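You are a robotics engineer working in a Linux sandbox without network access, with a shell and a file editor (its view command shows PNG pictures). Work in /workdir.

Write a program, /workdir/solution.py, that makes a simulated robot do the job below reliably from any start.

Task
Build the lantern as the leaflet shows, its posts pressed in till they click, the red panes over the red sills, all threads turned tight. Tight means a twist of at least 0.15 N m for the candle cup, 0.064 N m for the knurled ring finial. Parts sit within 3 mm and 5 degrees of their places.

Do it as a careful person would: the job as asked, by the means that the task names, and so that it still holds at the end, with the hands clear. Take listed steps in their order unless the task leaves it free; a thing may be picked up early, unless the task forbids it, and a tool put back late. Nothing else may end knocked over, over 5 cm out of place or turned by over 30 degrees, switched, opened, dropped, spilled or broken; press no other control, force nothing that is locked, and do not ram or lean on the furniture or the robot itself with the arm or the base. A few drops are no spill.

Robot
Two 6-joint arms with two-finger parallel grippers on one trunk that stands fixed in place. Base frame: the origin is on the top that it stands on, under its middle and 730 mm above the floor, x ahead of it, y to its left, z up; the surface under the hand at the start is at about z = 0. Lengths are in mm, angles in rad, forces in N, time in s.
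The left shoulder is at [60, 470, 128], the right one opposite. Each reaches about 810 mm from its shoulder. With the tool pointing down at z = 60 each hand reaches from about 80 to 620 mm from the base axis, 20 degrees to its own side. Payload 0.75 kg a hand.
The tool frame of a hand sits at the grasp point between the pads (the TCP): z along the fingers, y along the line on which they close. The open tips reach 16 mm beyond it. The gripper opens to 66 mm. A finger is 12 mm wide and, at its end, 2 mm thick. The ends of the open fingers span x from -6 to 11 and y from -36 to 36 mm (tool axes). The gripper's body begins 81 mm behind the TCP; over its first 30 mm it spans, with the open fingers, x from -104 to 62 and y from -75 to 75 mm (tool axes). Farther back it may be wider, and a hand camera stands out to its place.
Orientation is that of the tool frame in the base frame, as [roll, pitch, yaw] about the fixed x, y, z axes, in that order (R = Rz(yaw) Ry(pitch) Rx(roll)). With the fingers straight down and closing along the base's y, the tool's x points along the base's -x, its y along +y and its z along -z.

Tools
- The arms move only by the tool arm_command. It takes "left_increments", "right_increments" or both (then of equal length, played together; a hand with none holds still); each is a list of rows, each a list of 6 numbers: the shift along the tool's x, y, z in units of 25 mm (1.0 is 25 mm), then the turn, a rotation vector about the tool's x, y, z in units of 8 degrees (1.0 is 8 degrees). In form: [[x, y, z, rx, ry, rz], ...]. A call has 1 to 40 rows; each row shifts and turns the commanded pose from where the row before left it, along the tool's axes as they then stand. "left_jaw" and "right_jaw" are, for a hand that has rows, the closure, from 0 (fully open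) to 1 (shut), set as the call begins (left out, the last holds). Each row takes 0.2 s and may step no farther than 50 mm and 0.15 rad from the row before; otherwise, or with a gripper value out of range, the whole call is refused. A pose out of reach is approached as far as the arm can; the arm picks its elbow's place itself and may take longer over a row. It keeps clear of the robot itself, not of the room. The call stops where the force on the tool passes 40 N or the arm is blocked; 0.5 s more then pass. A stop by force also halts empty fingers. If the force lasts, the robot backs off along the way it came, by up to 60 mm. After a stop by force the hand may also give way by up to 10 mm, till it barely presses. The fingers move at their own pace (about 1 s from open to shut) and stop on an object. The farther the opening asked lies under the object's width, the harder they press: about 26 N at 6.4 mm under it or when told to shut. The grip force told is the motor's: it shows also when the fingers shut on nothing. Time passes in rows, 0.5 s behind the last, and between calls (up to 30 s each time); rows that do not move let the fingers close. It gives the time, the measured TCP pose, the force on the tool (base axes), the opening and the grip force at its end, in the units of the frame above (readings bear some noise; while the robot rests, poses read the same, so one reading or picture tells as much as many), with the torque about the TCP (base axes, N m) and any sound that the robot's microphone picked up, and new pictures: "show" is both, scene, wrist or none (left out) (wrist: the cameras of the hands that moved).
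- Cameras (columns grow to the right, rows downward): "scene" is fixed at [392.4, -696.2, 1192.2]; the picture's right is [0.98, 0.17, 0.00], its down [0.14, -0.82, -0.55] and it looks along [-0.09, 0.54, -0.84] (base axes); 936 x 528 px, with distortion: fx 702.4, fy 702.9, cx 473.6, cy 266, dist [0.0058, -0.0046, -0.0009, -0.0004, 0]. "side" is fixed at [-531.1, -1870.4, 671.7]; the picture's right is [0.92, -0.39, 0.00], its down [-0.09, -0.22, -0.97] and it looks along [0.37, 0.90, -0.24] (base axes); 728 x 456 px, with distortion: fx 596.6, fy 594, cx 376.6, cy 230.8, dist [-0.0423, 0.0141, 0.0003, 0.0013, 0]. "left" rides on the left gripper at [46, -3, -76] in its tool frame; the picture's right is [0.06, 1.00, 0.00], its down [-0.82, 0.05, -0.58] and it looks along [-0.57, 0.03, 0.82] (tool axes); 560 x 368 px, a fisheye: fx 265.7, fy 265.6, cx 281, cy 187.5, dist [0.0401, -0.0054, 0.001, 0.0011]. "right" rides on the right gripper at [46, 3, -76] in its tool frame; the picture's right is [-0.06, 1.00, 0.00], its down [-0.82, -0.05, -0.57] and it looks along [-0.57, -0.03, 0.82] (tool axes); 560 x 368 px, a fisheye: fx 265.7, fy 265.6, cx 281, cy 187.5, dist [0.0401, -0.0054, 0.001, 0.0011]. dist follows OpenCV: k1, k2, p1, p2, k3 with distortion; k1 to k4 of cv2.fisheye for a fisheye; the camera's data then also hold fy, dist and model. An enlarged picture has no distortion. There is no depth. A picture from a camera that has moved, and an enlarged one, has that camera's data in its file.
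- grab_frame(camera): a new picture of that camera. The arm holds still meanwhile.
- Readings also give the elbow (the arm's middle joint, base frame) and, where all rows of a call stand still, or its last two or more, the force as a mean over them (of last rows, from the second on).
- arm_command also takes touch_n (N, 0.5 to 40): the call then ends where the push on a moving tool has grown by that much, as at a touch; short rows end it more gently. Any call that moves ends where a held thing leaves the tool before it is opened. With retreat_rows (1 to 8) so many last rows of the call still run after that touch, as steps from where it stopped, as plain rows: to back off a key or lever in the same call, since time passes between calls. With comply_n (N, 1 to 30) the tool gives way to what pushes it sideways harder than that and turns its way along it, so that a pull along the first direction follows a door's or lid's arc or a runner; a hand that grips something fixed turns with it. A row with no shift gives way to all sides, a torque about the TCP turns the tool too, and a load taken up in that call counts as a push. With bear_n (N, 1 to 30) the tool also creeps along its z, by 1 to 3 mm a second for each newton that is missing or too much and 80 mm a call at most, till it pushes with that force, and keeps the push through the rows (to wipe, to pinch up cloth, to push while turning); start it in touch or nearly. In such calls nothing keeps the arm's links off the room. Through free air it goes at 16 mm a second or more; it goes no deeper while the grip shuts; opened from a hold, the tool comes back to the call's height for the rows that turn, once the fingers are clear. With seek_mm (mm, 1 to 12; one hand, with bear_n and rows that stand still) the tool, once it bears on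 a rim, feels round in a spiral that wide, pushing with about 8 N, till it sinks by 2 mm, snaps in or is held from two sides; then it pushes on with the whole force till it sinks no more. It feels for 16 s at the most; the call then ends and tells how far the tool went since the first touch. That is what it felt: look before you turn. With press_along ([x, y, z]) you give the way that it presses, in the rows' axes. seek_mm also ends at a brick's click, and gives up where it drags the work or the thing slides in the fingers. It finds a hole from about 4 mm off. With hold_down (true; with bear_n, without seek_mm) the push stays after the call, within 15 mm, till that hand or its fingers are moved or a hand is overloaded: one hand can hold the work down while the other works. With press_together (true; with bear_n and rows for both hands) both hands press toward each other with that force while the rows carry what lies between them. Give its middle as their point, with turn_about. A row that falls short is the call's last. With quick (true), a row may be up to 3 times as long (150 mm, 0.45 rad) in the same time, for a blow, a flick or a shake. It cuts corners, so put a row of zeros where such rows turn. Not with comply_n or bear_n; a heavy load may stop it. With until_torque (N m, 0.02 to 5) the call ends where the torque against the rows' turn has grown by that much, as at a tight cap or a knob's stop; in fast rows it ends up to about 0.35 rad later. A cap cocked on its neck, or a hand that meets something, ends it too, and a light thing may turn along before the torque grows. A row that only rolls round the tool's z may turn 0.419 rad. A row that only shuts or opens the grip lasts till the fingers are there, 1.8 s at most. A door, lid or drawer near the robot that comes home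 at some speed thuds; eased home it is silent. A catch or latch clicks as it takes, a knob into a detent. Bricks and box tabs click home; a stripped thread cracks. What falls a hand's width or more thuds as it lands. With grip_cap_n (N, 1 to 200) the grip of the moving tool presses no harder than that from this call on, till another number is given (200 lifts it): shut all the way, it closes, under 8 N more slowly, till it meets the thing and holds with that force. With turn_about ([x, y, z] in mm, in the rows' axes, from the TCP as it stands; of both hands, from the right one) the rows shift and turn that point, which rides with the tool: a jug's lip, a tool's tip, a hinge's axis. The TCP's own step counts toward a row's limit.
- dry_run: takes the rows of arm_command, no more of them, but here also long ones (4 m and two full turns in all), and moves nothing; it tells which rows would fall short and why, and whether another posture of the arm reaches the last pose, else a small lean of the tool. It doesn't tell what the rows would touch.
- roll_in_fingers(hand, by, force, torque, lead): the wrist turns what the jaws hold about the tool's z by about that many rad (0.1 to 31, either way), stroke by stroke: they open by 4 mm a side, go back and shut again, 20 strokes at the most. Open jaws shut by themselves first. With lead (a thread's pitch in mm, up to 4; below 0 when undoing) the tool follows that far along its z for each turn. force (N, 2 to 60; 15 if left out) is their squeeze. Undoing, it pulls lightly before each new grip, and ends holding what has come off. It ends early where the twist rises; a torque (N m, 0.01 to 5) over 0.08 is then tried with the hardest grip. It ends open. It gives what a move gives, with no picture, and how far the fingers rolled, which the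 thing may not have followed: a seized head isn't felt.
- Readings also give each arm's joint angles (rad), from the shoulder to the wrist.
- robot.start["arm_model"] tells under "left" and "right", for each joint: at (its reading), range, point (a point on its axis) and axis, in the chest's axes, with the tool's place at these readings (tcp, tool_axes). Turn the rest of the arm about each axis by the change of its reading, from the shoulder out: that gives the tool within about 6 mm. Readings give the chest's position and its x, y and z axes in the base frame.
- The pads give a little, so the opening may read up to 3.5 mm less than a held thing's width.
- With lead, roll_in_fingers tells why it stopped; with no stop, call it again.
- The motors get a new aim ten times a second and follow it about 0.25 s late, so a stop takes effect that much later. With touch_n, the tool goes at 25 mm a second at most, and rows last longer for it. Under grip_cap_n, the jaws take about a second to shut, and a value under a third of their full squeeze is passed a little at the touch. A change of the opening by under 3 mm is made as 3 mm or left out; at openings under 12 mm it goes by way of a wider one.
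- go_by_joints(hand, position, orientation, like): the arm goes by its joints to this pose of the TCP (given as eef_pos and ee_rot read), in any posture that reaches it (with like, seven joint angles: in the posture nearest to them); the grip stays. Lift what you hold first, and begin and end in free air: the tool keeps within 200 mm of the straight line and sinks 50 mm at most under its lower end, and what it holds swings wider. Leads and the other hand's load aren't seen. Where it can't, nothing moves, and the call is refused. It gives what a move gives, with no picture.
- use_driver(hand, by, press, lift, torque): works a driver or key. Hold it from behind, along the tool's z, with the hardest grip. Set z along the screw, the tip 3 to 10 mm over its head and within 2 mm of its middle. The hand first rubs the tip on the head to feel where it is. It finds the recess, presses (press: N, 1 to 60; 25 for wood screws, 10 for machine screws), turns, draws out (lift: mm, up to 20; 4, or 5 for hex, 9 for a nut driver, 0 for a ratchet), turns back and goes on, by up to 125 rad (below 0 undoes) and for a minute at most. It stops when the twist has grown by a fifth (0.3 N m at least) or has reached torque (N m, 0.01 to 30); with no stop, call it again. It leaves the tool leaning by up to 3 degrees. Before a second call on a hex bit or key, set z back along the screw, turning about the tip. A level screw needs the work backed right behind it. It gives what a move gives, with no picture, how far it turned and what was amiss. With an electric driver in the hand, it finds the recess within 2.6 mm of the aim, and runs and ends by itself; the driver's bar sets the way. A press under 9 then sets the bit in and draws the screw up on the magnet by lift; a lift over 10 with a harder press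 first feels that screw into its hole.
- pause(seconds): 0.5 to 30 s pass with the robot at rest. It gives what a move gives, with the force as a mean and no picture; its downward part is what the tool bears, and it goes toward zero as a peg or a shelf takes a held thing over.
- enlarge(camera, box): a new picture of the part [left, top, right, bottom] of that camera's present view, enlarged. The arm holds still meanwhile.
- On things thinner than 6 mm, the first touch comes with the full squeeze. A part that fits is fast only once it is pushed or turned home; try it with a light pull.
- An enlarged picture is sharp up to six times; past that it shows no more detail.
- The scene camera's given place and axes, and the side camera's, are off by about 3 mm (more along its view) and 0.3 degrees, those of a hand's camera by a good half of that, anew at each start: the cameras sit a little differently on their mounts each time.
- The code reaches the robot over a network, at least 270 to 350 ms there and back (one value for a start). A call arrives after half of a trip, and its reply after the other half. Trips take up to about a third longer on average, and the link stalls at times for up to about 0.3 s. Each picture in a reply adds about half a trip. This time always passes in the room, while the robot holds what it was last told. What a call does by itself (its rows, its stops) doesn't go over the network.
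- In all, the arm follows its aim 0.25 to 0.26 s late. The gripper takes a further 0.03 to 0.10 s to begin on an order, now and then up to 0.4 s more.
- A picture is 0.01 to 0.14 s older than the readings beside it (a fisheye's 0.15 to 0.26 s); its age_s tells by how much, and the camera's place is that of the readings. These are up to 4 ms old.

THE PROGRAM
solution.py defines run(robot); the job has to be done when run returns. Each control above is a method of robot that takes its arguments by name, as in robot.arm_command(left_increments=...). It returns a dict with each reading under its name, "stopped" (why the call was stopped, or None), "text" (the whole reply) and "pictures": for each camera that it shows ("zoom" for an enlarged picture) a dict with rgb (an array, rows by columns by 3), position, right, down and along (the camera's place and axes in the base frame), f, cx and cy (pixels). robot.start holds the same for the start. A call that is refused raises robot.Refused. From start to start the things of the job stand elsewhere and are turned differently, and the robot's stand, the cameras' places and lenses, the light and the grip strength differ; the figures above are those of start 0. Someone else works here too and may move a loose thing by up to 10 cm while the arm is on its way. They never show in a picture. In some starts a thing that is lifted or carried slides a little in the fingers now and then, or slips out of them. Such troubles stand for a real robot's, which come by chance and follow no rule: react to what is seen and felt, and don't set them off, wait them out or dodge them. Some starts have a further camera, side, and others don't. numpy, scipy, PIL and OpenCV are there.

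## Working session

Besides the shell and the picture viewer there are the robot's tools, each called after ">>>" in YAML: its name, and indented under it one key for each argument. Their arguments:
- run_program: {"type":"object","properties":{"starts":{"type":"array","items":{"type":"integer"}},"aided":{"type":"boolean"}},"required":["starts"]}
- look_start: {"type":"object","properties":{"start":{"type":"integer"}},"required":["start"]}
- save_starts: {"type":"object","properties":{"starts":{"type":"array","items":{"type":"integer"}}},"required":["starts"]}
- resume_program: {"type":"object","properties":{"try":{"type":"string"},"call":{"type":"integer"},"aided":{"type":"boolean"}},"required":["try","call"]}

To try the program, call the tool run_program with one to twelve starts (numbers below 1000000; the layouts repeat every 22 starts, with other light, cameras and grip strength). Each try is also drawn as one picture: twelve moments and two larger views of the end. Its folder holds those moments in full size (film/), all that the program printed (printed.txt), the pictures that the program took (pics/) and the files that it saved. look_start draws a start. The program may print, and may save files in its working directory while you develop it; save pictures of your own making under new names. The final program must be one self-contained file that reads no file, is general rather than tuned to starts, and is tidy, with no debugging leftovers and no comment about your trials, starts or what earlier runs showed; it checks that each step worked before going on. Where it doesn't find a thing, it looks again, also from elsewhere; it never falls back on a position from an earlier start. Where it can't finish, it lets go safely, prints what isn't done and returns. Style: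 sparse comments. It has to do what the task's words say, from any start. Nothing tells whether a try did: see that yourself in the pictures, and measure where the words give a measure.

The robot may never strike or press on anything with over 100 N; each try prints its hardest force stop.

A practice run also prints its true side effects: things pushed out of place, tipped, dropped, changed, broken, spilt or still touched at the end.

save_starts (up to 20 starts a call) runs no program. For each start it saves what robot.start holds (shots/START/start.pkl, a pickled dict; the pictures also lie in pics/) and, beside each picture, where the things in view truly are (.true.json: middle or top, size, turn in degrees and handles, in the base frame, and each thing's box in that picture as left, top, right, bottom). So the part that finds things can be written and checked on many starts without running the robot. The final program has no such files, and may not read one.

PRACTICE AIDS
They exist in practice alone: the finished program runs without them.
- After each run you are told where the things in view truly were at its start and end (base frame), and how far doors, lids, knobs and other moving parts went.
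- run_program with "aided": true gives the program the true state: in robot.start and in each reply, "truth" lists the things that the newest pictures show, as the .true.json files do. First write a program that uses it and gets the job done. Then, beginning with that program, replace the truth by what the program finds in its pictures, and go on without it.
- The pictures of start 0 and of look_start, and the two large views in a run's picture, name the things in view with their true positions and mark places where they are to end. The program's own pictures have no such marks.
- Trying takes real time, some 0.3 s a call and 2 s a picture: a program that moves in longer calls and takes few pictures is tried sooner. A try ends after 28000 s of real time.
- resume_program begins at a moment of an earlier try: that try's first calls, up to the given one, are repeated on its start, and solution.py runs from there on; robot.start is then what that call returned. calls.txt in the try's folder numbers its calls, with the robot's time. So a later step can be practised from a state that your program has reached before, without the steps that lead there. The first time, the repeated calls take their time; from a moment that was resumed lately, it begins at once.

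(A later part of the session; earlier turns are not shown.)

```bash
cd /workdir && ls && wc -l src/*.py && cat mk.sh && sed -n 1,60p src/a_core.py
```

```text
aims.py
b1.py
b2.py
b3.py
b4.py
b5.py
b6.py
b7.py
b8.py
cal1.py
cal2.py
cal3.py
cal4.py
cal5.py
cal6.py
cal7.py
calls.py
chk.py
cl.py
crop.py
dev.py
devtools.py
dist.py
ed.py
exp1.py
exp10.py
exp11.py
exp12.py
exp13.py
exp14.py
exp15.py
exp16.py
exp17.py
exp2.py
exp3.py
exp4.py
exp5.py
exp6.py
exp7.py
exp8.py
exp9.py
lg.py
log.txt
lv.sh
m_base.py
m_fin.py
m_fin2.py
m_fin3.py
m_parts.py
m_parts2.py
mem.py
mk.sh
mont.py
o1.txt
o2.txt
old
pics
rec.py
rp.py
runs
runv.py
shots
sim.py
solution.py
src
st.py
start0
sw.py
t1.py
t10.py
t11.py
t12.py
t13.py
t14.py
t15.py
t16.py
t17.py
t18.py
t19.py
t2.py
t20.py
t21.py
t22.py
t23.py
t24.py
t25.py
t26.py
t27.py
t28.py
t29.py
t3.py
t30.py
t31.py
t4.py
t5.py
t6.py
t7.py
t8.py
t9.py
tab.py
tm.py
v
   116 src/a_core.py
    54 src/b_view.py
   279 src/c_fit.py
   144 src/d_parts.py
   267 src/e_arm.py
    62 src/f_kinds.py
   273 src/g_bench.py
   144 src/h_find.py
   418 src/i_hands.py
   519 src/j_job.py
  2276 total
#!/bin/bash
# mk.sh EXP [RUN CALL]
cat src/*.py rec.py devtools.py $1 > solution.py
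if [ -n "$2" ]; then echo "STATE=($3,'$(cat runs/$2/cp_$3.txt)')" >> solution.py; fi
python -c "import ast;ast.parse(open('solution.py').read())"
"""Builds the lantern: candle cup, candle, posts, panes, crown ring, dome, finial.

Parts are found by fitting edge models to the pictures of the hands' cameras, which also tell where the soft arms
truly are. One hand carries a part while the other one watches it go in, and each part is checked in its place.
"""
from contextlib import suppress
from functools import lru_cache, partial

import cv2
import numpy as np
from scipy.ndimage import gaussian_filter1d
from scipy.spatial import ConvexHull
from scipy.spatial.transform import Rotation

DEG = np.pi / 180
EX, EY, EZ = np.eye(3)


class Trouble(Exception):
    """A step did not go as planned."""


class Missing(Trouble):
    """A search all over the table has not turned a part up."""


# ---------------------------------------------------------------- geometry

def norm(v):
    return np.linalg.norm(v, axis=-1)


def unit(v):
    return np.asarray(v, float) / np.maximum(norm(v), 1e-12)[..., None]


def rot(v):
    v = np.array(v, float)
    return Rotation.from_rotvec(v.reshape(-1, 3)).as_matrix().reshape(v.shape + (3,))


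def rotvec(R):
    return Rotation.from_matrix(np.array(R).reshape(-1, 3, 3)).as_rotvec().reshape(R.shape[:-1])


def rx(a):
    return rot(np.multiply.outer(a, EX))


def ry(a):
    return rot(np.multiply.outer(a, EY))


def rz(a):
    return rot(np.multiply.outer(a, EZ))


def pose(R=np.eye(3), p=(0, 0, 0)):
    T = np.zeros(np.broadcast_shapes(np.shape(R)[:-2], np.shape(p)[:-1]) + (4, 4))
    T[..., :3, :3], T[..., :3, 3], T[..., 3, 3] = R, p, 1
```

```bash
cd /workdir && cat src/i_hands.py
```

```text
# ---------------------------------------------------------------- taking and placing

STANDOFF, LIFT, HOVER, THIN = 45.0, 24.0, 14.0, 5.0
GAPES = 18, 13, 8
SLIP = np.array([2.5, 1, 2.5, 0.015, 0.045, 0.015])
PANE_OVER = pose(rx(np.pi), 2 * PANE.middle)  # a pane is the same either way up


def spare(width, more=GAPES[0]):
    return min(width + more, JAW)


class Seat:
    """Where a part belongs on its carrier, in any of some poses.

    Coming down, the part meets it at height depth, is caught below entry, and is let go at drop or lower."""

    def __init__(self, carrier, local, depth=0.0, entry=0.0, width=20.0, within=1.0, drop=0.0, threaded=False):
        self.carrier, self.local, self.width, self.within = carrier, local, width, within
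        self.depth, self.entry, self.drop, self.rise = depth, entry, drop, depth + HOVER - drop
        self.final, self.threaded, self.part, self.tight = carrier.placed, threaded, None, False

    @property
    def poses(self):
        return self.carrier.T @ self.local

    def mouth(self, more=0.0):
        """Points round the place where the part goes in."""
        r = self.width + more
        return self.poses[0][:3, 3] + np.vstack([polygon(r, 6, self.depth + z) for z in (1 - 0.4 * more, 0.5 * r + 10)])

    def error(self, T):
        """How far pose T is from the nearest of the seat's; a round part may be turned any way."""
        errors = gap(self.poses, T)
        return errors[norm(errors[:, 3:]).argmin()] * [1, 1, 1, 1, 1, len(self.local) <= 6]

    def nearest(self, T):
        return moved(T, -self.error(T))

    def has_caught(self, T):
        error = self.error(T)
        return error[2] < self.entry and norm(error[:2]) < 4 and norm(error[3:]) < 8 * DEG


class Hands(Finder):
    def lantern(self):
        return [t for t in self.things if t.placed]

    def holder(self):
        return next((arm for arm in self.arms if arm.held), None)

    def stations(self, arm, tools, rise, slack=0.0):
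        """Joint angles for coming in along the fingers, gripping and lifting, and how awkward they are."""
        Q = arm.solve(np.stack([tools @ shift(-EZ * d) for d in (STANDOFF, STANDOFF / 2, 0)]
                               + [shift(EZ * h) @ tools for h in (rise / 2, rise)], -3))
        smooth = np.abs(np.diff(Q, axis=-2)).max((-1, -2)) < 0.7
        return Q, np.where(smooth, strain(Q, slack).max(-1), np.inf)

    def best_turn(self, arm, thing, tools, width, rise, least=0.5, slack=0.0):
        (Q, bounds), opening = self.stations(arm, tools, rise, slack), spare(width, GAPES[-1])

        def price(i):
            room = self.clearance(arm, Q[i, 2], opening, [thing], [], False)[0]
            if room > least:
                room = min(room, self.clearance(arm, Q[i], opening, [thing], [], False).min())
            return bounds[i] + 30 / (room - least + 2) if room > least else np.inf
        return cheapest(bounds, price)

    def gape(self, arm, Q, thing, width):
        """The opening that leaves the fingers most room, between a thing and what lies round it."""
        def room(opening):
            return min((opening - width) / 2, self.clearance(arm, Q, opening, [thing], [], False).min() + 4)
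        return max((spare(width, more) for more in GAPES), key=lambda opening: room(opening) + 0.05 * opening)

    def plan(self, thing, seat, most=UNFIT):
        """The cost of the arm and grip that best serve a thing both where it lies and at a seat, and that choice."""
        lowered, choices = shift(EZ * seat.drop) @ seat.poses, []
        for arm in self.arms:
            for G, width, cost in () if arm.held else thing.kind.grips:
                cost = cost if seat.final else min(0.3 * cost, 2)
                if cost < UNFIT:
                    ends = (thing.T @ thing.turns @ G, width, thing.sunk + LIFT), (lowered @ G, width, seat.rise)
                    bound = cost + sum(self.stations(arm, e[0], e[2])[1].min() for e in ends)
                    choices.append([bound, cost, arm, G, width, ends])

        def price(i):
            _, cost, arm, G, width, ends = choices[i]
            there, turn = self.best_turn(arm, thing, *ends[0])
            choices[i][3] = None if turn is None else thing.turns[turn] @ G
            return np.inf if turn is None else cost + there + self.best_turn(arm, thing, *ends[1])[0]

        cost, best = cheapest([c[0] for c in choices], price, most)
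        return cost, best is not None and choices[best][2:5]

    def refit(self, thing, view, sigma, shape=None):
        frame = shift(thing.centre)
        cov = covariance(sigma) + carry(thing.spin, thing.T, frame) * (not shape)
        return Fit(view, [(shape or thing.shape, thing.T)], frame, cov, models(self.standing([thing])))

    def approach(self, thing, arm, G, width):
        """Brings the open fingers close before a thing, measuring it on the way; gives the grip as it then lies."""
        Q, giver = self.stations(arm, thing.T @ G, thing.sunk + LIFT)[0], self.holder()
        if not giver:
            self.make_way(arm, Q)
        self.travel(arm, Q[0], jaw=self.gape(arm, Q[:3], thing, width))
        thing.firm = False
        for back, sigma in ((STANDOFF, 4), (18, 1.5)):
            if back < STANDOFF:
                arm.slide(thing.T @ G @ shift(-EZ * back))
            fit = self.refit(thing, self.look(arm), sigma * np.array([1, 1, 0.7, 0.01, 0.01, 0.02]))
            if fit.sound or (width < THIN and fit.score > 0.5):
                roll = rotvec(thing.T[:3, :3].T @ fit.T[:3, :3])[2] * thing.spin.any()
                thing.T, G = fit.T, pose(rz(-roll)) @ G
            elif width > THIN:  # a thin thing, seen on edge, may not show at all
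                thing.lose()
                raise Trouble('the %s is not where it was' % thing.name)
            if giver:
                giver.hold = inv(giver.tool()) @ thing.T
            if norm(gap(arm.tool(), thing.T @ G @ shift(-EZ * back))[:3]) > 4:
                arm.slide(thing.T @ G @ shift(-EZ * back))
        return G

    def note_home(self, thing):
        board = self.things[0]
        thing.home = Seat(board, inv(board.T) @ thing.T @ thing.kind.turns, thing.sunk, thing.sunk - 3, 30)

    def take(self, thing, arm, G, width):
        G, giver = self.approach(thing, arm, G, width), self.holder()
        by_tips = thing.kind is PANES and abs(apply(G, PAD)[0]) > 2
        arm.slide(thing.T @ G, pace=6)
        arm.settle(thing.T @ G, within=(1.5, 1.5, (0.7 if by_tips else 1.5) * DEG), tries=3)
        if by_tips:
            arm.follow([arm.q], push=-EZ * 10)
        arm.grip(0)
        if abs(arm.opening - width + 1.5) > 4 or arm.opening < 0.3:
            thing.lose()
            raise Trouble('the fingers missed the %s' % thing.name)
        if thing.kind is not PANES:
            self.note_home(thing)
        miss = gap(np.eye(4), inv(thing.T @ G @ shift(PAD)) @ arm.tool() @ shift(PAD)) * [1, 0, 1, 0, 1, 0]
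        arm.held, arm.hold, arm.least_opening = thing, inv(G @ motion(shift(PAD), miss)), max(arm.opening - 5, 0.3)
        arm.first_hold = arm.hold
        if giver:
            giver.held = None
            giver.grip(spare(giver.opening))
            self.withdraw(giver)
        arm.slide(shift(EZ * (thing.sunk + LIFT)) @ arm.tool(), pace=8)
        self.inspect(arm)

    def slip(self, arm, share=1.0):
        """The covariance of a slip in the fingers, along the held thing's axes."""
        return carry(share * SLIP, shift(PAD), arm.hold)

    def gauge(self, arm, view, noise, slips=3):
        """Corrects the held thing's pose by a picture that may be off by noise; tells whether it was seen."""
        arm.hold_doubt = arm.hold_doubt + arm.held.spin
        others, T, doubt = models(self.standing([arm.held])), arm.held.T, arm.hold_doubt + noise
        fit = fit_widely(view, [(arm.held.shape, T)], T, doubt, doubt + self.slip(arm, slips), others, 0.75)
        if fit.sound:
            gain = np.eye(6) - noise @ fit.prior
            arm.hold = arm.hold @ motion(np.eye(4), gain @ fit.x)
            arm.hold_doubt = gain @ noise + gain @ fit.cov @ gain.T
        return fit.sound

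    def inspect(self, arm, marks=None):
        """Measures the held thing afresh in the hand's own picture, unless that shows only its edge."""
        view, arm.hold_doubt = self.look(arm, marks=marks), self.slip(arm)
        if arm.opening > THIN:
            self.gauge(arm, view, covariance(np.repeat([0.3, 0.003], 3)))
        arm.hold_doubt += carry(2 * view.cov, np.eye(4), arm.tool() @ arm.hold) + covariance(np.repeat([1, 0.005], 3))

    def watch(self, arm, seat):
        """Measures the held thing from the other hand, which goes round to a side that settles what is in doubt."""
        other, T, shun = self.other(arm), arm.tool() @ arm.hold, []
        arm.hold_doubt += covariance(np.repeat([0.25, 0.002], 3))
        doubt = T[:3, :3] @ arm.hold_doubt[:3, :3] @ T[:3, :3].T / (0.7 * seat.within) ** 2
        Q = self.stations(arm, shift(EZ * seat.drop) @ seat.nearest(T) @ inv(arm.hold), seat.rise)[0]
        company = [part for q in (arm.q, *Q[::2]) for part in arm.bulk(q)]
        for attempt in range(3):
            self.vantage(other, seat.mouth(), 190 + seat.width, 30 * DEG, company, shun, doubt)
            view = self.look(other, seat.mouth(35), seat.final and self.lantern())
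            shun.append(view.T[:3, 3])
            sight, skew = pose(pointing(T[:3, 3] - shun[-1]), T[:3, 3]), 0.8 / seat.width
            if view.placed and self.gauge(arm, view, carry([0.25, 0.25, 4, skew, skew, 0.002], sight, T), 3 + attempt):
                return arm.tool() @ arm.hold
        raise Trouble('the %s cannot be seen at its place' % arm.held.name)

    def bring(self, arm, seat):
        """Takes the held thing over its seat; gives the pose chosen for it."""
        tools = shift(EZ * seat.drop) @ seat.poses @ inv(arm.hold)
        turn = self.best_turn(arm, arm.held, tools, arm.opening, seat.rise, -2, 0.1)[1]
        if turn is None:
            raise Trouble('the %s cannot be put in as it is held' % arm.held.name)
        Q = self.stations(arm, tools[turn], seat.rise)[0]
        self.make_way(arm, Q)
        self.travel(arm, Q[-1])
        return seat.poses[turn]

    def line_up(self, arm, seat, point):
        """Steers the held thing, by eye, to just over a point that is given from its seat."""
        self.inspect(arm, seat.final and self.lantern())
        for attempt in range(9):
            T, before, lax = self.watch(arm, seat), arm.q, max(attempt / 3, 1)
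            if seat.threaded and seat.has_caught(T):
                return
            error, fall = seat.error(T) - np.r_[point, 0, 0, 0], arm.jacobian(arm.hold[:3, 3])[:, 1]
            aside = norm(error[:2] - fall[:2] / fall[2] * error[2])
            if aside > lax * seat.within or not 1 < error[2] < 9.5 or norm(error[3:]) > lax * 1.2 * DEG:
                if error[2] < 0.5:
                    arm.slide(shift(EZ * (5 - error[2])) @ arm.tool(), pace=6)
                goal = shift(point) @ seat.nearest(T) @ inv(arm.hold)
                if error[2] > 11 or aside > 8:
                    arm.slide(shift(EZ * 7) @ goal, pace=6)
                arm.settle(goal, arm.hold[:3, 3], above=5.5, within=(0.6 * seat.within, 1.8, 0.7 * DEG))
            if arm.q is before and np.linalg.eigvalsh(arm.hold_doubt[:3, :3])[-1] < (lax * seat.within) ** 2:
                return
        raise Trouble('the %s cannot be lined up' % arm.held.name)

    def enters(self, arm, seat):
        """Dips the thing that has been lined up, and tells whether its seat has taken it."""
        funnel = seat.depth - seat.entry
        for excess, tolerance in ((2.5 + 0.35 * funnel, np.inf), (4, seat.within + 0.15 * funnel)):
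            error = seat.error(arm.tool() @ arm.hold)
            if error[2] > seat.entry - 0.3 and norm(error[:2]) < tolerance:
                arm.dip(error[2] - seat.entry + excess)
        arm.hold_doubt += self.slip(arm, 0.3)
        T = self.watch(arm, seat)
        if seat.has_caught(T) and seat.entry > 40:
            arm.slide(shift(EZ * (seat.entry - 22)) @ seat.nearest(T) @ inv(arm.hold), pace=5, free=False)
            arm.hold_doubt += self.slip(arm, 0.3)
            T = shift(EZ * 12) @ self.watch(arm, seat)
        return seat.has_caught(T)

    def insert(self, arm, seat):
        """Starts the held thing into its seat; where it sticks, it is raised and tried a little to one side."""
        error = seat.error(arm.tool() @ arm.hold)
        if norm(error[:2]) > 15 or norm(error[3:]) > 10 * DEG or error[2] > seat.depth + HOVER:
            self.bring(arm, seat)
        for attempt in range(6):
            self.line_up(arm, seat, polar(min(0.4 * attempt, 1.2), 2.4 * attempt, seat.depth))
            hovering = arm.tool()
            with suppress(Trouble):
                if self.enters(arm, seat):
                    return
            arm.slide(hovering, pace=6, free=False)
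        raise Trouble('the %s does not go in' % arm.held.name)

    def lower(self, arm, seat):
        """Guides a thing that has entered its seat down, as far as the fingers have room."""
        T = arm.tool() @ arm.hold
        heights = np.linspace(seat.error(T)[2], 0.5, 30)
        tools = shift(EZ * heights[:, None]) @ seat.nearest(T) @ inv(arm.hold)
        room = self.clearance(arm, arm.solve(tools), spare(arm.opening), laden=False)
        last = np.cumprod((room > 2.5) | (heights >= min(seat.drop, heights[0])) | (not seat.drop)).sum() - 1
        if heights[0] - heights[last] > 1.5:
            arm.slide(tools[last], pace=5, free=False)

    def release(self, arm):
        thing = arm.held
        thing.T, thing.sunk, arm.held = arm.tool() @ arm.hold, 0.0, None
        return thing

    def let_go(self, arm, seat):
        seat.part = self.release(arm)
        seat.part.sunk = seat.depth
        arm.grip(self.gape(arm, arm.q, seat.part, arm.opening))

    def withdraw(self, arm):
        ends = arm.tool() @ shift(np.outer(np.arange(5, STANDOFF + 1, 5), -EZ))
        arm.slide(ends[max(np.cumprod(within_limits(arm.solve(ends), 0.08)).sum() - 1, 0)])

    def set_down(self, arm, seat):
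        if seat.depth:
            self.insert(arm, seat)
            self.lower(arm, seat)
        else:
            goal = self.bring(arm, seat)
            for height, pace in ((6, 6), (0, 3)):
                self.inspect(arm)
                arm.slide(shift(EZ * height) @ goal @ inv(arm.hold), pace)
            arm.settle(goal @ inv(arm.hold), within=(2, 1, 2 * DEG), tries=2)
        self.let_go(arm, seat)
        self.withdraw(arm)

    def plan_among(self, things, *job):
        """The plan for a time when these things will be standing."""
        present, self.things = self.things, things
        result = self.plan(*job)
        self.things = present
        return result

    def room_at(self, spots, thing, coming=()):
        solids = [(shape, T) for shape, T in self.screens([thing]) + models(coming) if shape not in (ROOM, BOARD)]
        return np.min([shape.distance(apply(inv(T), spots), 200) for shape, T in solids], 0)

    def roomy_spots(self, thing, coming=()):
        spots = grid(np.arange(120, 500, 30), np.arange(-420, 450, 30), [30])
        room = self.room_at(spots, thing, coming)
        rim = polygon(norm(thing.kind.lies[0][:2] @ (thing.shape.high - thing.shape.middle)) + 15, 8)
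        level = np.ptp([self.ground(spots + step) for step in rim], axis=0) == 0
        chosen = []
        for spot in spots[np.argsort(norm(spots - [200, 0, 0]) / 8 - np.minimum(room, 110) * level)]:
            if len(chosen) < 6 and all(norm(spot - other) > 55 for other in chosen):
                chosen.append(spot)
        return chosen

    def stop_at(self, thing, at, ways):
        board, poses = self.things[0], [self.lying_way(thing, R, at, self.ground(at)) @ thing.turns for R in ways]
        return Seat(board, inv(board.T) @ np.vstack(poses))

    def lay_out(self, thing, seat, coming=()):
        """Lays a thing down in a roomy place, so that it can be taken in a grip that serves its seat."""
        T, best = thing.T, (UNFIT, None, None)
        for at in self.roomy_spots(thing, coming):
            for R in thing.kind.lies:
                stop = self.stop_at(thing, at, [R])
                thing.T = stop.poses[0]
                later, choice = self.plan_among([*self.things, *coming], thing, seat, best[0])
                thing.T = T
                if choice:
                    first, choice = self.plan(thing, stop, best[0] - later)
                    best = (first + later, choice, stop) if choice else best
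            if best[1]:
                self.take(thing, *best[1])
                return self.set_down(best[1][0], best[2])
        raise NoGrip('no way to grip the %s' % thing.name)

    def hold_out(self, arm, air):
        """Holds a pane where the other hand gets at its free end best; gives all that this hand then has to mind."""
        if apply(inv(arm.hold), PAD)[2] > 0.6 * PANE_HEIGHT:
            arm.hold = arm.first_hold = arm.hold @ PANE_OVER
        usual = min(PANES.grips, key=lambda grip: grip[2])[0]
        Q = arm.solve(air.poses @ inv(arm.hold))
        costs = strain(Q) + self.stations(self.other(arm), air.poses[:, None] @ PANES.turns @ usual, LIFT)[1].min(1)
        best = cheapest(costs, lambda i: costs[i] if self.clearance(arm, Q[i], company=[]) > 25 else np.inf)[1]
        if best is None:
            raise Trouble('no room to hand the %s over' % arm.held.name)
        with suppress(Trouble):
            arm.slide(shift(EZ * max(150 - arm.tool()[2, 3], 1)) @ arm.tool())
        arm.grip(0)
        self.make_way(arm, Q[[best]])
        self.travel(arm, Q[best])
        return self.standing() + [Thing('hand', *part) for part in arm.parts()]

    def hand_over(self, thing, seat):
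        """Takes a fallen pane any way it can, and passes it from hand to hand till the grip serves its seat."""
        yaw, tilt, roll, y = grid(around(12), np.arange(35, 100, 20) * DEG, around(4), (-200, -120, 0)).T
        poses = pose(rz(yaw) @ ry(tilt) @ rz(roll), np.outer(y, EY) + [310, 0, 235]) @ shift(-thing.shape.middle)
        air = Seat(self.things[0], inv(self.things[0].T) @ poses)
        cost, choice = self.plan(thing, air)
        thing.T = thing.T @ PANE_OVER
        better = self.plan(thing, air, cost)[1]
        thing.T, choice, air.final = thing.T if better else thing.T @ PANE_OVER, better or choice, True
        for attempt in range(3):
            if not choice:
                break
            self.take(thing, *choice)
            present = self.hold_out(choice[0], air)
            choice = self.plan_among(present, thing, seat)[1]
            if choice:
                return self.take(thing, *choice)
            choice = self.plan_among(present, thing, air)[1]
        raise NoGrip('no way to grip the %s' % thing.name)

    def drag_clear(self, thing):
        """Sets the shut fingertips on a fallen thing that cannot be gripped, and draws it toward free room."""
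        ways = polygon(70, 16)
        P = apply(thing.T, thing.shape.points) + np.multiply.outer((0.3, 0.6, 1), ways)[:, :, None]
        room = self.room_at(P.reshape(-1, 3), thing).reshape(P.shape[:3]).min(2)
        rise = (self.ground(P) - P[..., 2]).max((0, 2))
        way = ways[np.argmax(room.min(0) + room[-1] - 3 * np.maximum(rise - 2, 0))] - EZ * 6
        yaw, lean = grid(around(24), np.arange(0, 46, 15) * DEG).T
        top = thing.centre + EZ * (thing.shape.high - thing.shape.middle).min()
        tools = pose(down(yaw, lean), top) @ shift(-PAD[0] * EX - FINGER_TIP * EZ)
        for arm in (self.free_arm(top), self.other(self.free_arm(top))):
            Q = self.stations(arm, np.stack([tools, shift(way * [1, 1, 0]) @ tools], 1), LIFT)[0]
            best = cheapest(strain(Q).max((1, 2)), lambda i: self.drag_price(arm, Q[i], thing))[1]
            if best is not None:
                self.make_way(arm, Q[best, :, 2])
                self.travel(arm, Q[best, 0, 0], jaw=0)
                self.look(arm)
                thing.lose()
                for step in (EZ * 0, EZ * way, way):
                    arm.slide(shift(step) @ tools[best], pace=5, free=False)
                return self.withdraw(arm)

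    def drag_price(self, arm, Q, thing):
        room = self.clearance(arm, Q[:, [0, 1, 3]], 0, [thing], []).min()
        return strain(Q).max() + 30 / room if room > 8 else np.inf

    def put_aside(self, arm):
        """Puts the held thing back where it or one like it came from, or else on any free spot."""
        thing = arm.held
        homes = [t.home for t in (thing, *self.lantern()) if t.kind is thing.kind]
        stops = [home for home in homes if not self.taken(apply(home.poses[0], thing.shape.middle), but=[thing])]
        for stop in stops + [self.stop_at(thing, at, thing.kind.lies) for at in self.roomy_spots(thing)]:
            with suppress(Trouble):
                return self.set_down(arm, stop)
            self.free(arm)
            if not arm.held:
                return

    def free(self, arm):
        """After a mishap: finds out whether the hand still holds its part, and backs an empty one away."""
        if arm.held:
            with suppress(Trouble):
                arm.grip(0)
            if arm.opening < max(arm.least_opening / 2, 0.3):
                self.release(arm).lose()
            elif arm.opening < THIN:
                arm.hold = arm.first_hold
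            arm.least_opening = max(arm.opening - 5, 0.3)
        if not arm.held and (arm.opening < JAW - 1 or self.clearance(arm, arm.q)[0] < 12):
            with suppress(Trouble):
                arm.grip(spare(arm.opening))
                self.withdraw(arm)
```

```bash
cd /workdir && cat src/j_job.py
```

```text
# ---------------------------------------------------------------- threads

ADVANCE = 1 / (2 * np.pi)  # mm to the radian
HOME = 1.6  # the height under which a part that turns no further is down on its seat


class Spanner:
    """Screws a round part down with the fingers, stroke by stroke; they take it at a height where it has a width."""

    def __init__(self, job, seat, height, width, squeeze):
        self.job, self.seat, self.thing = job, seat, seat.part
        self.height, self.width, self.squeeze, self.sag = height, width, squeeze, 0.0
        self.take_stance(4.8)

    def take_stance(self, span):
        """Brings the hand that can make the longest and most upright stroke, up to span, to the part."""
        job, options = self.job, []
        for arm in job.arms:
            yaws = heading(self.thing.centre - arm.chain.shoulder) + np.linspace(span / 2, -span / 2, 49)
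            for lean in np.arange(0, 61, 10) * DEG:
                Q, before = (arm.solve(self.tools(yaws, lean) @ shift(-EZ * back)) for back in (0, 25))
                fine = (strain(Q) < max(span, 1)) & within_limits(before)
                fine &= job.clearance(arm, Q, spare(self.width), [self.thing], []) > 1.5
                runs = np.split(np.arange(len(yaws)), np.flatnonzero(np.diff(fine)) + 1)
                options += [(arm, lean, yaws[r]) for r in runs if fine[r[0]] and np.ptp(yaws[r]) > 0.4]
        if not options:
            raise Trouble('no room to turn the %s' % self.thing.name)
        self.arm, self.lean, yaws = max(options, key=lambda o: np.ptp(o[2]) - 1.5 * o[1])
        self.yaws, self.yaw = np.linspace(yaws[0], yaws[-1], 10 if self.lean else 6), yaws[0]
        job.make_way(self.arm, self.arm.solve(self.tools(self.yaws, self.lean)))
        job.travel(self.arm, self.arm.solve(self.tools(self.yaw, self.lean) @ shift(-EZ * 25)), jaw=spare(self.width))
        self.measure(2)
        self.arm.slide(self.tools(self.yaw, self.lean), pace=8)

    def tools(self, yaws, lean):
        return pose(down(yaws, lean), apply(self.thing.T, EZ * self.height)) @ shift(-PAD * [0.6, 1, 1])

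    def measure(self, sigma=1.0):
        """How high the part stands over its seat."""
        self.view = self.job.look(self.arm, marks=self.job.lantern())
        self.thing.T = shift(EZ * self.seat.error(self.thing.T)[2]) @ self.seat.nearest(self.thing.T)
        spread = [0.7 * sigma, 0.7 * sigma, sigma, 0.01, 0.01, 0.01]
        fit = self.job.refit(self.thing, self.view, spread, self.thing.figure)
        if not (self.view.placed and fit.sound):
            raise Trouble('the %s is not where it was' % self.thing.name)
        self.thing.T = fit.T
        return self.seat.error(fit.T)[2]

    def free_turn(self, height):
        return max((height - self.FREE_RUN) / ADVANCE, self.STEP)

    def swing(self, yaw, sink=0.0):
        """Turns the hand to a yaw; with sink, it aims that much lower than where it seized the part."""
        yaw, sink = max(yaw, self.yaws[-1]), sink and sink + self.sag
        yaws = np.linspace(self.yaw, yaw, int(abs(yaw - self.yaw) / 0.08) + 2)[1:]
        path, self.yaw = self.arm.solve(shift(-EZ * sink) @ self.tools(yaws, self.lean)), yaw
        self.arm.follow(path, 38 - 10 * self.lean * bool(sink), free=not sink)

    def seize(self):
        tool = self.tools(self.yaw, self.lean)
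        self.arm.settle(tool, within=(1, 1.5, 1.5 * DEG))
        self.arm.grip(0, self.squeeze)
        self.sag = max(tool[2, 3] - self.arm.tool()[2, 3], 0)
        if abs(self.arm.opening - self.width + 1) > 3.5:
            raise Trouble('the fingers missed the %s' % self.thing.name)

    def tighten(self):
        """Turns till the part is down on its seat and a stroke finds it fast, or till the fingers only slip on it."""
        lowest, expected, in_vain, fast = np.inf, np.inf, 0.0, False
        while in_vain < 16 and not fast:
            self.swing(self.yaws[0])
            height = self.measure()
            if height < lowest - 0.4:
                lowest, in_vain = height, 0.0
            stopped = self.stroke(min(height, expected))
            turned = self.yaws[0] - self.yaw
            expected, in_vain = height - ADVANCE * turned, in_vain + max(turned, 0.4)
            fast = stopped and expected < HOME
        self.job.withdraw(self.arm)
        return fast or lowest < HOME


class CupSpanner(Spanner):
    """Goes by the twist that the arm feels, in short steps once the cup is nearly down."""

    TWIST, STEP, FREE_RUN = 0.24, 0.14, 0.8

    def __init__(self, job, seat):
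        super().__init__(job, seat, 22, 44.4, 20)
        friction = gaussian_filter1d([self.twist(yaw) for yaw in self.yaws[1:]], 0.8 if self.lean else 3)
        self.idle = partial(np.interp, xp=self.yaws[:0:-1], fp=friction[::-1])

    def twist(self, *swing):
        """The twist about the cup's axis, at the end of a swing or else at rest."""
        if swing:
            self.swing(*swing)
        reply = self.arm.reply if swing else self.job.robot.pause(seconds=0.5)
        lever = (self.arm.tool()[:3, 3] - self.thing.centre) / 1000
        return (reply[self.arm.name + '_torque'] + np.cross(lever, reply[self.arm.name + '_contact_force']))[2]

    def feel(self):
        return np.mean([self.twist() for _ in range(3)])

    def stroke(self, height):
        self.seize()
        step, held, fast = self.free_turn(height), -np.inf, False
        while self.yaw > self.yaws[-1] and self.arm.opening > self.width - 4 and not fast:
            felt, step = self.twist(self.yaw - step, 2.5), self.STEP
            held = self.feel() if felt > self.idle(self.yaw) + 0.8 * self.TWIST else -np.inf
            fast = held > self.idle(self.yaw) + self.TWIST
        self.arm.grip(spare(self.width))
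        return fast and held > self.feel() + 0.8 * self.TWIST


class FinialSpanner(Spanner):
    """Squeezes so that the fingers slip at over twice the twist asked for, and watches whether the loop turns along.

    The dome only rests in its ring, so the last strokes are short ones that cannot raise the hand."""

    STEP, FREE_RUN = 0.45, 1.3

    def __init__(self, job, seat):
        super().__init__(job, seat, 10, 24.2, 17)
        self.headings, self.closing = [], False

    def loop_heading(self):
        turns = self.thing.T @ pose(rz(around(6) / 2))
        fits = [Fit(self.view, [(FINIAL, T)], T, (0.3, 0.3, 0.3, 0.005, 0.005, 0.25), effort=0) for T in turns]
        return heading(max(fits, key=lambda fit: fit.score).T[:3, 0])

    def wrench(self):
        start, end = self.arm.solve(self.tools(self.yaws[[0, -1]], self.lean))
        change, self.yaw = end - start, self.yaws[-1]
        change[1:3] = 0.004, 0
        self.arm.follow([self.arm.q + change], 30, free=False)

    def stroke(self, height):
        if self.closing:
            self.headings.append(self.loop_heading())
            followed = np.abs(wrap(np.subtract(self.headings[-3:], self.headings[-1]), np.pi))
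            if len(followed) == 3 and followed.max() < self.STEP / 2 and height < HOME:
                return True
        elif self.free_turn(height) < 2 * self.STEP:
            self.job.withdraw(self.arm)
            self.take_stance(self.STEP)
            self.closing = True
        self.seize()
        if self.closing:
            self.wrench()
        else:
            self.swing(self.yaw - self.free_turn(height), 3.5)
        self.arm.grip(spare(self.width))
        return False


# ---------------------------------------------------------------- the job

LANTERN = blocks_shape(500, np.vstack([polygon(r, 6, z) for r, z in ((89, 0), (80, 140), (50, 165), (15, 195))]))


def upright(turns, at, yaw=0.0):
    return pose(rz(yaw + around(turns)), at)


class Job(Hands):
    def __init__(self, robot):
        super().__init__(robot)
        self.loose = [Thing(name, kind.shape, None, kind) for name, kind in (
            ('dome', DOMES), ('crown ring', RINGS), ('candle', CANDLES), ('candle cup', CUPS), ('finial', FINIALS))]
        self.cup, self.finial = self.loose[-2:]
        self.base, self.sockets, self.first_red = None, None, None

    def survey(self):
        """Finds the board, in the scene's picture or else in a hand's, and then the loose parts."""
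        scene = View(self.robot.grab_frame(camera='scene')['pictures']['scene'])
        scene.blockers = [(s, inv(scene.T) @ T, 8) for arm in self.arms for s, T in arm.parts()]
        for source in (None, *self.arms):
            for arm in self.arms:
                arm.forget()
            T = find_kit(self.picture(source) if source else scene)
            self.things = kit_at(pose(rz(heading(T[:3, 0])), [T[0, 3], T[1, 3], BOARD_TOP])) + self.loose
            if all([self.look(arm).placed for arm in self.arms]):
                self.base = self.things[1]
                self.base.placed = True
                for thing in self.standing()[2:]:
                    self.note_home(thing)
                return self.search(self.loose)
        raise Trouble('the kit is nowhere to be seen')

    def redness(self, patches, normal, rise):
        """How red each patch, (thing, points on it), is; seen from where its face shows."""
        points = [apply(thing.T, P) for thing, P in patches]
        readings, arm, shun = [[] for _ in patches], self.free_arm(np.mean(points, (0, 1))), []
        for attempt in range(4):
            self.vantage(arm, np.vstack(points), 280, rise, shun=shun)
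            view = self.look(arm)
            shun.append(view.T[:3, 3])
            for (thing, _), P, found in zip(patches, points, readings):
                facing = np.abs(unit(P - view.T[:3, 3]) @ thing.T[:3, :3] @ normal) > 0.25
                red, green, _ = view.tones(P[self.in_sight(view, P, [thing]) & facing])
                found += list(red - green)
            values = np.array([np.median(found) if len(found) > 5 else np.nan for found in readings])
            if np.diff(np.sort(values))[2] > 0.15 and np.isfinite(values).all():
                break
        return np.nan_to_num(values, nan=np.nanmean(values))

    def sort_panes(self):
        panes = [t for t in self.things if t.kind is PANES]
        red = self.redness([(t, grid([-2], range(-20, 21, 8), range(40, 95, 8))) for t in panes], EX, 45 * DEG)
        for pane, rank in zip(panes, np.argsort(np.argsort(red))):
            pane.name = 'red pane' if rank > 2 else 'brass pane'

    def sort_sills(self):
        top = grid(SILL_CIRCLE + np.array([-2, 0, 2]), range(-15, 16, 5), [SILL_TOP])
        red = self.redness([(self.base, top @ rz(a + 30 * DEG).T) for a in around(6)], EZ, 55 * DEG)
        self.first_red = int(red[1::2].sum() > red[::2].sum())

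    def track(self, arm):
        """Finds the base anew, since it stands loose on the board; what is built on it goes along."""
        built, shun = self.lantern(), []
        for spread in (4, 8, 40, 40):
            if shun:
                self.vantage(arm, self.base.corners, 300, 55 * DEG, shun=shun[1:])
            view = self.look(arm, marks=[t for t in self.standing(built) if t.firm])
            shun.append(view.T[:3, 3])
            cov = covariance((spread, spread, 0.5, 0.003, 0.003, spread / 130))
            fit = Fit(view, models(built), self.base.T, cov + carry(2 * view.cov, np.eye(4), self.base.T),
                      models(self.standing(built)))
            if fit.sound and fit.count > 80:
                x = cov @ fit.prior @ fit.x * [1, 1, 0, 0, 0, 1]
                level = motion(self.base.T, x * (norm(x * [1, 1, 1, 1, 1, 100]) > 2.5))
                for thing in built:
                    thing.T = level @ thing.T
                return
        raise Trouble('the base is nowhere to be seen')

    def face_wick(self, candle):
        """Makes sure which end of the candle has the wick."""
        arm = self.free_arm(candle.centre)
        self.vantage(arm, candle.corners, 200, 60 * DEG)
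        self.look(arm)
        view, ends = self.picture(arm, candle.centre + 1.5 * (candle.corners - candle.centre)), []
        for T in (candle.T, candle.T @ pose(rx(np.pi), 2 * CANDLE.middle)):
            T = Fit(view, [(CANDLE, T)], shift(candle.centre), (3, 3, 3, 0.06, 0.06, 0.06)).T
            wick = Fit(view, [(WICK, T)], shift(apply(T, EZ * 48)), np.repeat([0.6, 0.05], 3), search=False, effort=0)
            ends.append((wick.score if wick.count > 2 else 0.45, T))
        candle.T = max(ends, key=lambda end: end[0])[1]

    # ------------------------------------------------------------ one part

    def sight_in(self, thing, seat, arm=None, shun=()):
        """How clearly a thing is seen in or near a seat, if at all; its pose is noted. A named arm stays put."""
        T = seat.poses[0] if thing.T is None else seat.nearest(thing.T)
        corners, middle = apply(T, thing.shape.corners), apply(T, thing.shape.middle)
        if not arm:
            arm = self.free_arm(middle)
            self.face(arm, corners, 260, 45 * DEG, shun)
        view = self.look(arm, np.vstack([corners, seat.mouth(30)]), seat.final and self.lantern())
        others = models(self.standing([thing]))
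        fit = Fit(view, [(thing.figure, T)], shift(middle), (1.5, 1.5, 5, 0.025, 0.025, 0.03), others)
        if view.placed and fit.sound:
            sight = unit(middle - view.T[:3, 3])  # a picture tells little about the place along it
            thing.T = shift(-sight * np.clip(sight[:2] @ fit.x[:2] / (sight[:2] @ sight[:2] + 0.1), -4, 4)) @ fit.T
            thing.sunk = max(seat.depth - seat.error(thing.T)[2], 0)
            return fit.merit
        return 0.0

    def turns_up(self, part, seat, clarity):
        shun = []
        for attempt in range(2):
            if self.sight_in(part, seat, shun=shun) > clarity and (seat.final or seat.has_caught(part.T)):
                return True
            part.T = None
            shun.append(self.free_arm(seat.poses[0][:3, 3]).lens.T[:3, 3])
        return False

    def recover_part(self, part, seat):
        """Finds a lost part: it may have fallen into its seat, or back into its rack, or lie on the table."""
        near = part.last is not None and norm((seat.poses[0][:3, 3] - part.last)[:2]) < 30
        if near and self.turns_up(part, seat, 0.37):
            seat.part = part if seat.has_caught(part.T) else None
        elif not (part.home and part.home.depth and self.turns_up(part, part.home, 0.45)):
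            self.search([part], part.last)

    def fetch(self, parts, seat):
        """Gets the handiest of some like parts into a hand."""
        if parts[0].kind is CANDLES and (parts[0].T[2, 2] < 0.9 or parts[0].last is not None):
            self.face_wick(parts[0])
        for attempt in range(2):
            best = UNFIT, None, None
            for part in parts:
                cost, choice = self.plan(part, seat, best[0])
                best = (cost, choice, part) if choice else best
            if best[1]:
                return self.take(best[2], *best[1])
            if parts[0].kind is PANES:
                return self.hand_over(parts[0], seat)
            self.lay_out(parts[0], seat)
        raise NoGrip('no way to grip the %s' % parts[0].name)

    def verify(self, arm, seat):
        """Checks that the part sits in its seat, first from where this hand's camera is."""
        part, middle, shun = seat.part, shift(seat.part.shape.middle), []
        for watcher in (arm, None, None):
            seen = self.sight_in(part, seat, watcher, shun)
            error = gap(seat.nearest(part.T) @ middle, part.T @ middle)
            if seen and norm(error[:3]) < 2.3 and norm(error[3:]) < 3.5 * DEG:
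                part.T, part.placed, part.firm = seat.nearest(part.T), True, True
                return
            shun.append((watcher or self.free_arm(part.centre)).lens.T[:3, 3])
        if not seat.threaded and part.kind is not POSTS:
            seat.part = None
        raise Trouble('the %s does not sit in its place' % part.name)

    def put_in(self, parts, seat):
        """Gets one of some like parts into a seat; gives the hand that has just let go of it, if any."""
        for part in parts:
            if part.T is None and not seat.part:
                self.recover_part(part, seat)
        if seat.part:
            if self.sight_in(seat.part, seat) and seat.has_caught(seat.part.T):
                return None
            seat.part.lose()
            seat.part = None
            raise Trouble('the %s has left its place' % parts[0].name)
        found = [part for part in parts if part.T is not None]
        if not found:
            raise Missing('the %s is nowhere to be seen' % parts[0].name)
        try:
            if not self.holder():
                self.fetch(found, seat)
        except NoGrip:
            if not (self.holder() or found[0].sunk):
                self.drag_clear(found[0])
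            raise
        arm = self.holder()
        self.insert(arm, seat)
        if seat.threaded:
            arm.dip(2)
        else:
            self.lower(arm, seat)
        self.let_go(arm, seat)
        return arm

    def mount(self, name, seat, finish):
        watcher = finish(self.put_in([t for t in self.things if t.name == name and not t.placed], seat), seat)
        with suppress(Trouble):
            self.track(watcher)
        self.verify(watcher, seat)
        self.heard.clear()

    # Each finish takes the hand that has just let go, if any, and gives the arm best placed to check the result.

    def leave(self, arm, seat):
        if not arm:
            return self.free_arm(seat.part.centre)
        self.withdraw(arm)
        return self.other(arm)

    def press_home(self, arm, seat):
        """Takes a post by its pin, so that the fingertips bear on its shoulder, and presses till it clicks."""
        post, height = seat.part, POST_SHOULDER + 8.0
        post.T = seat.nearest(post.T)
        if not arm:
            choice = self.plan(post, seat)[1]
            if not choice:
                raise Trouble('no room to press the post')
            arm = choice[0]
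            self.approach(post, *choice)
        tool = arm.tool()
        R = down(heading(tool[:3, 1]) - np.pi / 2, min(np.arccos(-tool[2, 2]), 30 * DEG))
        for attempt in range(6):
            if 'snap' in self.heard:
                break
            tool = pose(R, apply(seat.nearest(post.T), EZ * height)) @ shift(-PAD)
            if attempt:
                self.look(arm, marks=self.lantern())
            arm.slide(tool, pace=8)
            arm.settle(tool, within=(1, 1, 1.5 * DEG))
            arm.grip(0)
            if 2.5 < arm.opening < 8:
                self.bear_down(arm)
            else:
                height += 2 if arm.opening > 8 else -2
            arm.grip(32)
        self.withdraw(arm)
        if 'snap' not in self.heard:
            raise Trouble('the post has not clicked')
        return self.other(arm)

    def bear_down(self, arm):
        start = arm.tool()[:3, 3]
        with suppress(Trouble):
            for force in range(6, 35, 4):
                if 'snap' in self.heard or norm(arm.tool()[:3, 3] - start) > 8 or arm.opening < 2:
                    break
                arm.follow([arm.q], push=-EZ * force)
        arm.follow([arm.q], free=False)

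    def screw_down(self, arm, seat):
        watcher = self.leave(arm, seat)
        if seat.tight:
            return watcher
        spanner = (CupSpanner if seat.part is self.cup else FinialSpanner)(self, seat)
        seat.tight = spanner.tighten()
        if not seat.tight:
            seat.part = None
            raise Trouble('the %s does not screw down' % spanner.thing.name)
        return spanner.arm

    # ------------------------------------------------------------ all parts

    def cup_seat(self):
        return Seat(self.base, upright(24, EZ * CUP_FOOT), STUD_TOP - CUP_FOOT, 5.5, 24, 0.7, threaded=True)

    def finial_seat(self):
        poses = upright(24, EZ * (DOME_SEAT + DOME_NECK))
        return Seat(self.base, poses, DOME_STUD - DOME_NECK, 7.2, 14, 0.7, threaded=True)

    def post_seats(self):
        seats = [Seat(self.base, upright(6, at), SOCKET_TOP - POST_FOOT, 8.5, 12, 1.4)
                 for at in polygon(POST_CIRCLE, 6, POST_FOOT)]
        return sorted(seats, key=lambda seat: -norm(seat.poses[0][:3, 3] - self.arms[0].chain.shoulder))

    def pane_seat(self, side):
        a = (side * 60 + 30) * DEG
        poses = upright(2, polar(SILL_CIRCLE, a, SILL_TOP), a)
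        return Seat(self.base, poses, POST_FOOT + POST_LENGTH - SILL_TOP, 99.5, 34, 0.8, 28)

    def ready_finial(self):
        """Moves the finial away while there is room, if the lantern would later be in the way of the hand."""
        seat, coming = self.finial_seat(), [Thing('lantern', LANTERN, self.base.T)]
        if self.at_hand(self.finial) and not self.plan_among(self.things + coming, self.finial, seat, 14)[1]:
            self.lay_out(self.finial, seat, coming)

    def ready_cup(self):
        """Stands aside the posts that keep the hand from the cup."""
        seat = self.cup_seat()
        if self.at_hand(self.cup):
            posts = [t for t in self.standing() if t.kind is POSTS]
            posts = sorted(posts, key=lambda t: norm(t.centre - self.cup.centre))[:3]
            for post in posts:
                if not self.plan(self.cup, seat)[1] and self.plan_among(self.standing(posts), self.cup, seat)[1]:
                    self.lay_out(post, self.sockets[0], [Thing('hand', LANTERN, shift(self.cup.centre))])

    def at_hand(self, thing):
        """Empties the hands, and tells whether it is known where a thing lies."""
        if self.holder():
            self.put_aside(self.holder())
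        self.search([thing], thing.last)
        return thing.T is not None

    def steps(self):
        """The leaflet's steps: the part, its seat, and what is left to do once it is in."""
        base = self.base
        yield 'candle cup', self.cup_seat(), self.screw_down
        yield 'candle', Seat(base, upright(24, EZ * (CUP_FOOT + 14)), 16, 12, 24), self.leave
        for seat in self.sockets:
            yield 'post', seat, self.press_home
        self.persist(self.sort_sills)
        for side in sorted(range(6), key=lambda k: -abs(base.T[:3, :3] @ polar(1, (k * 60 + 30) * DEG) @ [1, 1.7, 0])):
            yield 'red pane' if side % 2 == self.first_red else 'brass pane', self.pane_seat(side), self.leave
        yield 'crown ring', Seat(base, upright(6, EZ * RING_SEAT), 9, 5, 70), self.leave
        yield 'dome', Seat(base, upright(6, EZ * DOME_SEAT), DOME_PLATE, 3.5, 70), self.leave
        yield 'finial', self.finial_seat(), self.screw_down

    def persist(self, task, *details, tries=7):
        """Tries a task again after each mishap; a grip that keeps failing is given up."""
        failures, mishaps = 0, []
        while len(mishaps) < tries and sum(isinstance(mishap, Missing) for mishap in mishaps) < 2:
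            try:
                if mishaps:
                    self.track(self.free_arm(self.base.centre))
                    arm = self.holder()
                    failures = failures + 1 if arm else 0
                    if arm and failures > (1 if arm.opening > THIN else 2):
                        failures = 0
                        self.put_aside(arm)
                return task(*details)
            except (Trouble, self.robot.Refused) as mishap:
                mishaps.append(mishap)
                for arm in self.arms:
                    self.free(arm)
        raise Trouble(mishaps[-1])

    def prepare(self):
        self.survey()
        self.persist(self.sort_panes)
        self.persist(self.track, self.arms[1])
        self.sockets = self.post_seats()
        for ready in (self.ready_finial, self.ready_cup):
            with suppress(Trouble):
                self.persist(ready, tries=3)

    def build(self):
        self.prepare()
        for step in self.steps():
            self.persist(self.mount, *step)

    def stand_back(self):
        for arm in self.arms:
            with suppress(Trouble, self.robot.Refused):
                if arm.held:
                    self.put_aside(arm)
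                self.park(arm)


def run(robot):
    job = Job(robot)
    try:
        job.build()
        print('The lantern is built.')
    except (Trouble, robot.Refused) as trouble:
        left = [thing.name for thing in job.things or job.loose if thing.kind and not thing.placed]
        print('Not finished: %s. Not in place: %s.' % (trouble, ', '.join(left)))
    finally:
        job.stand_back()
```

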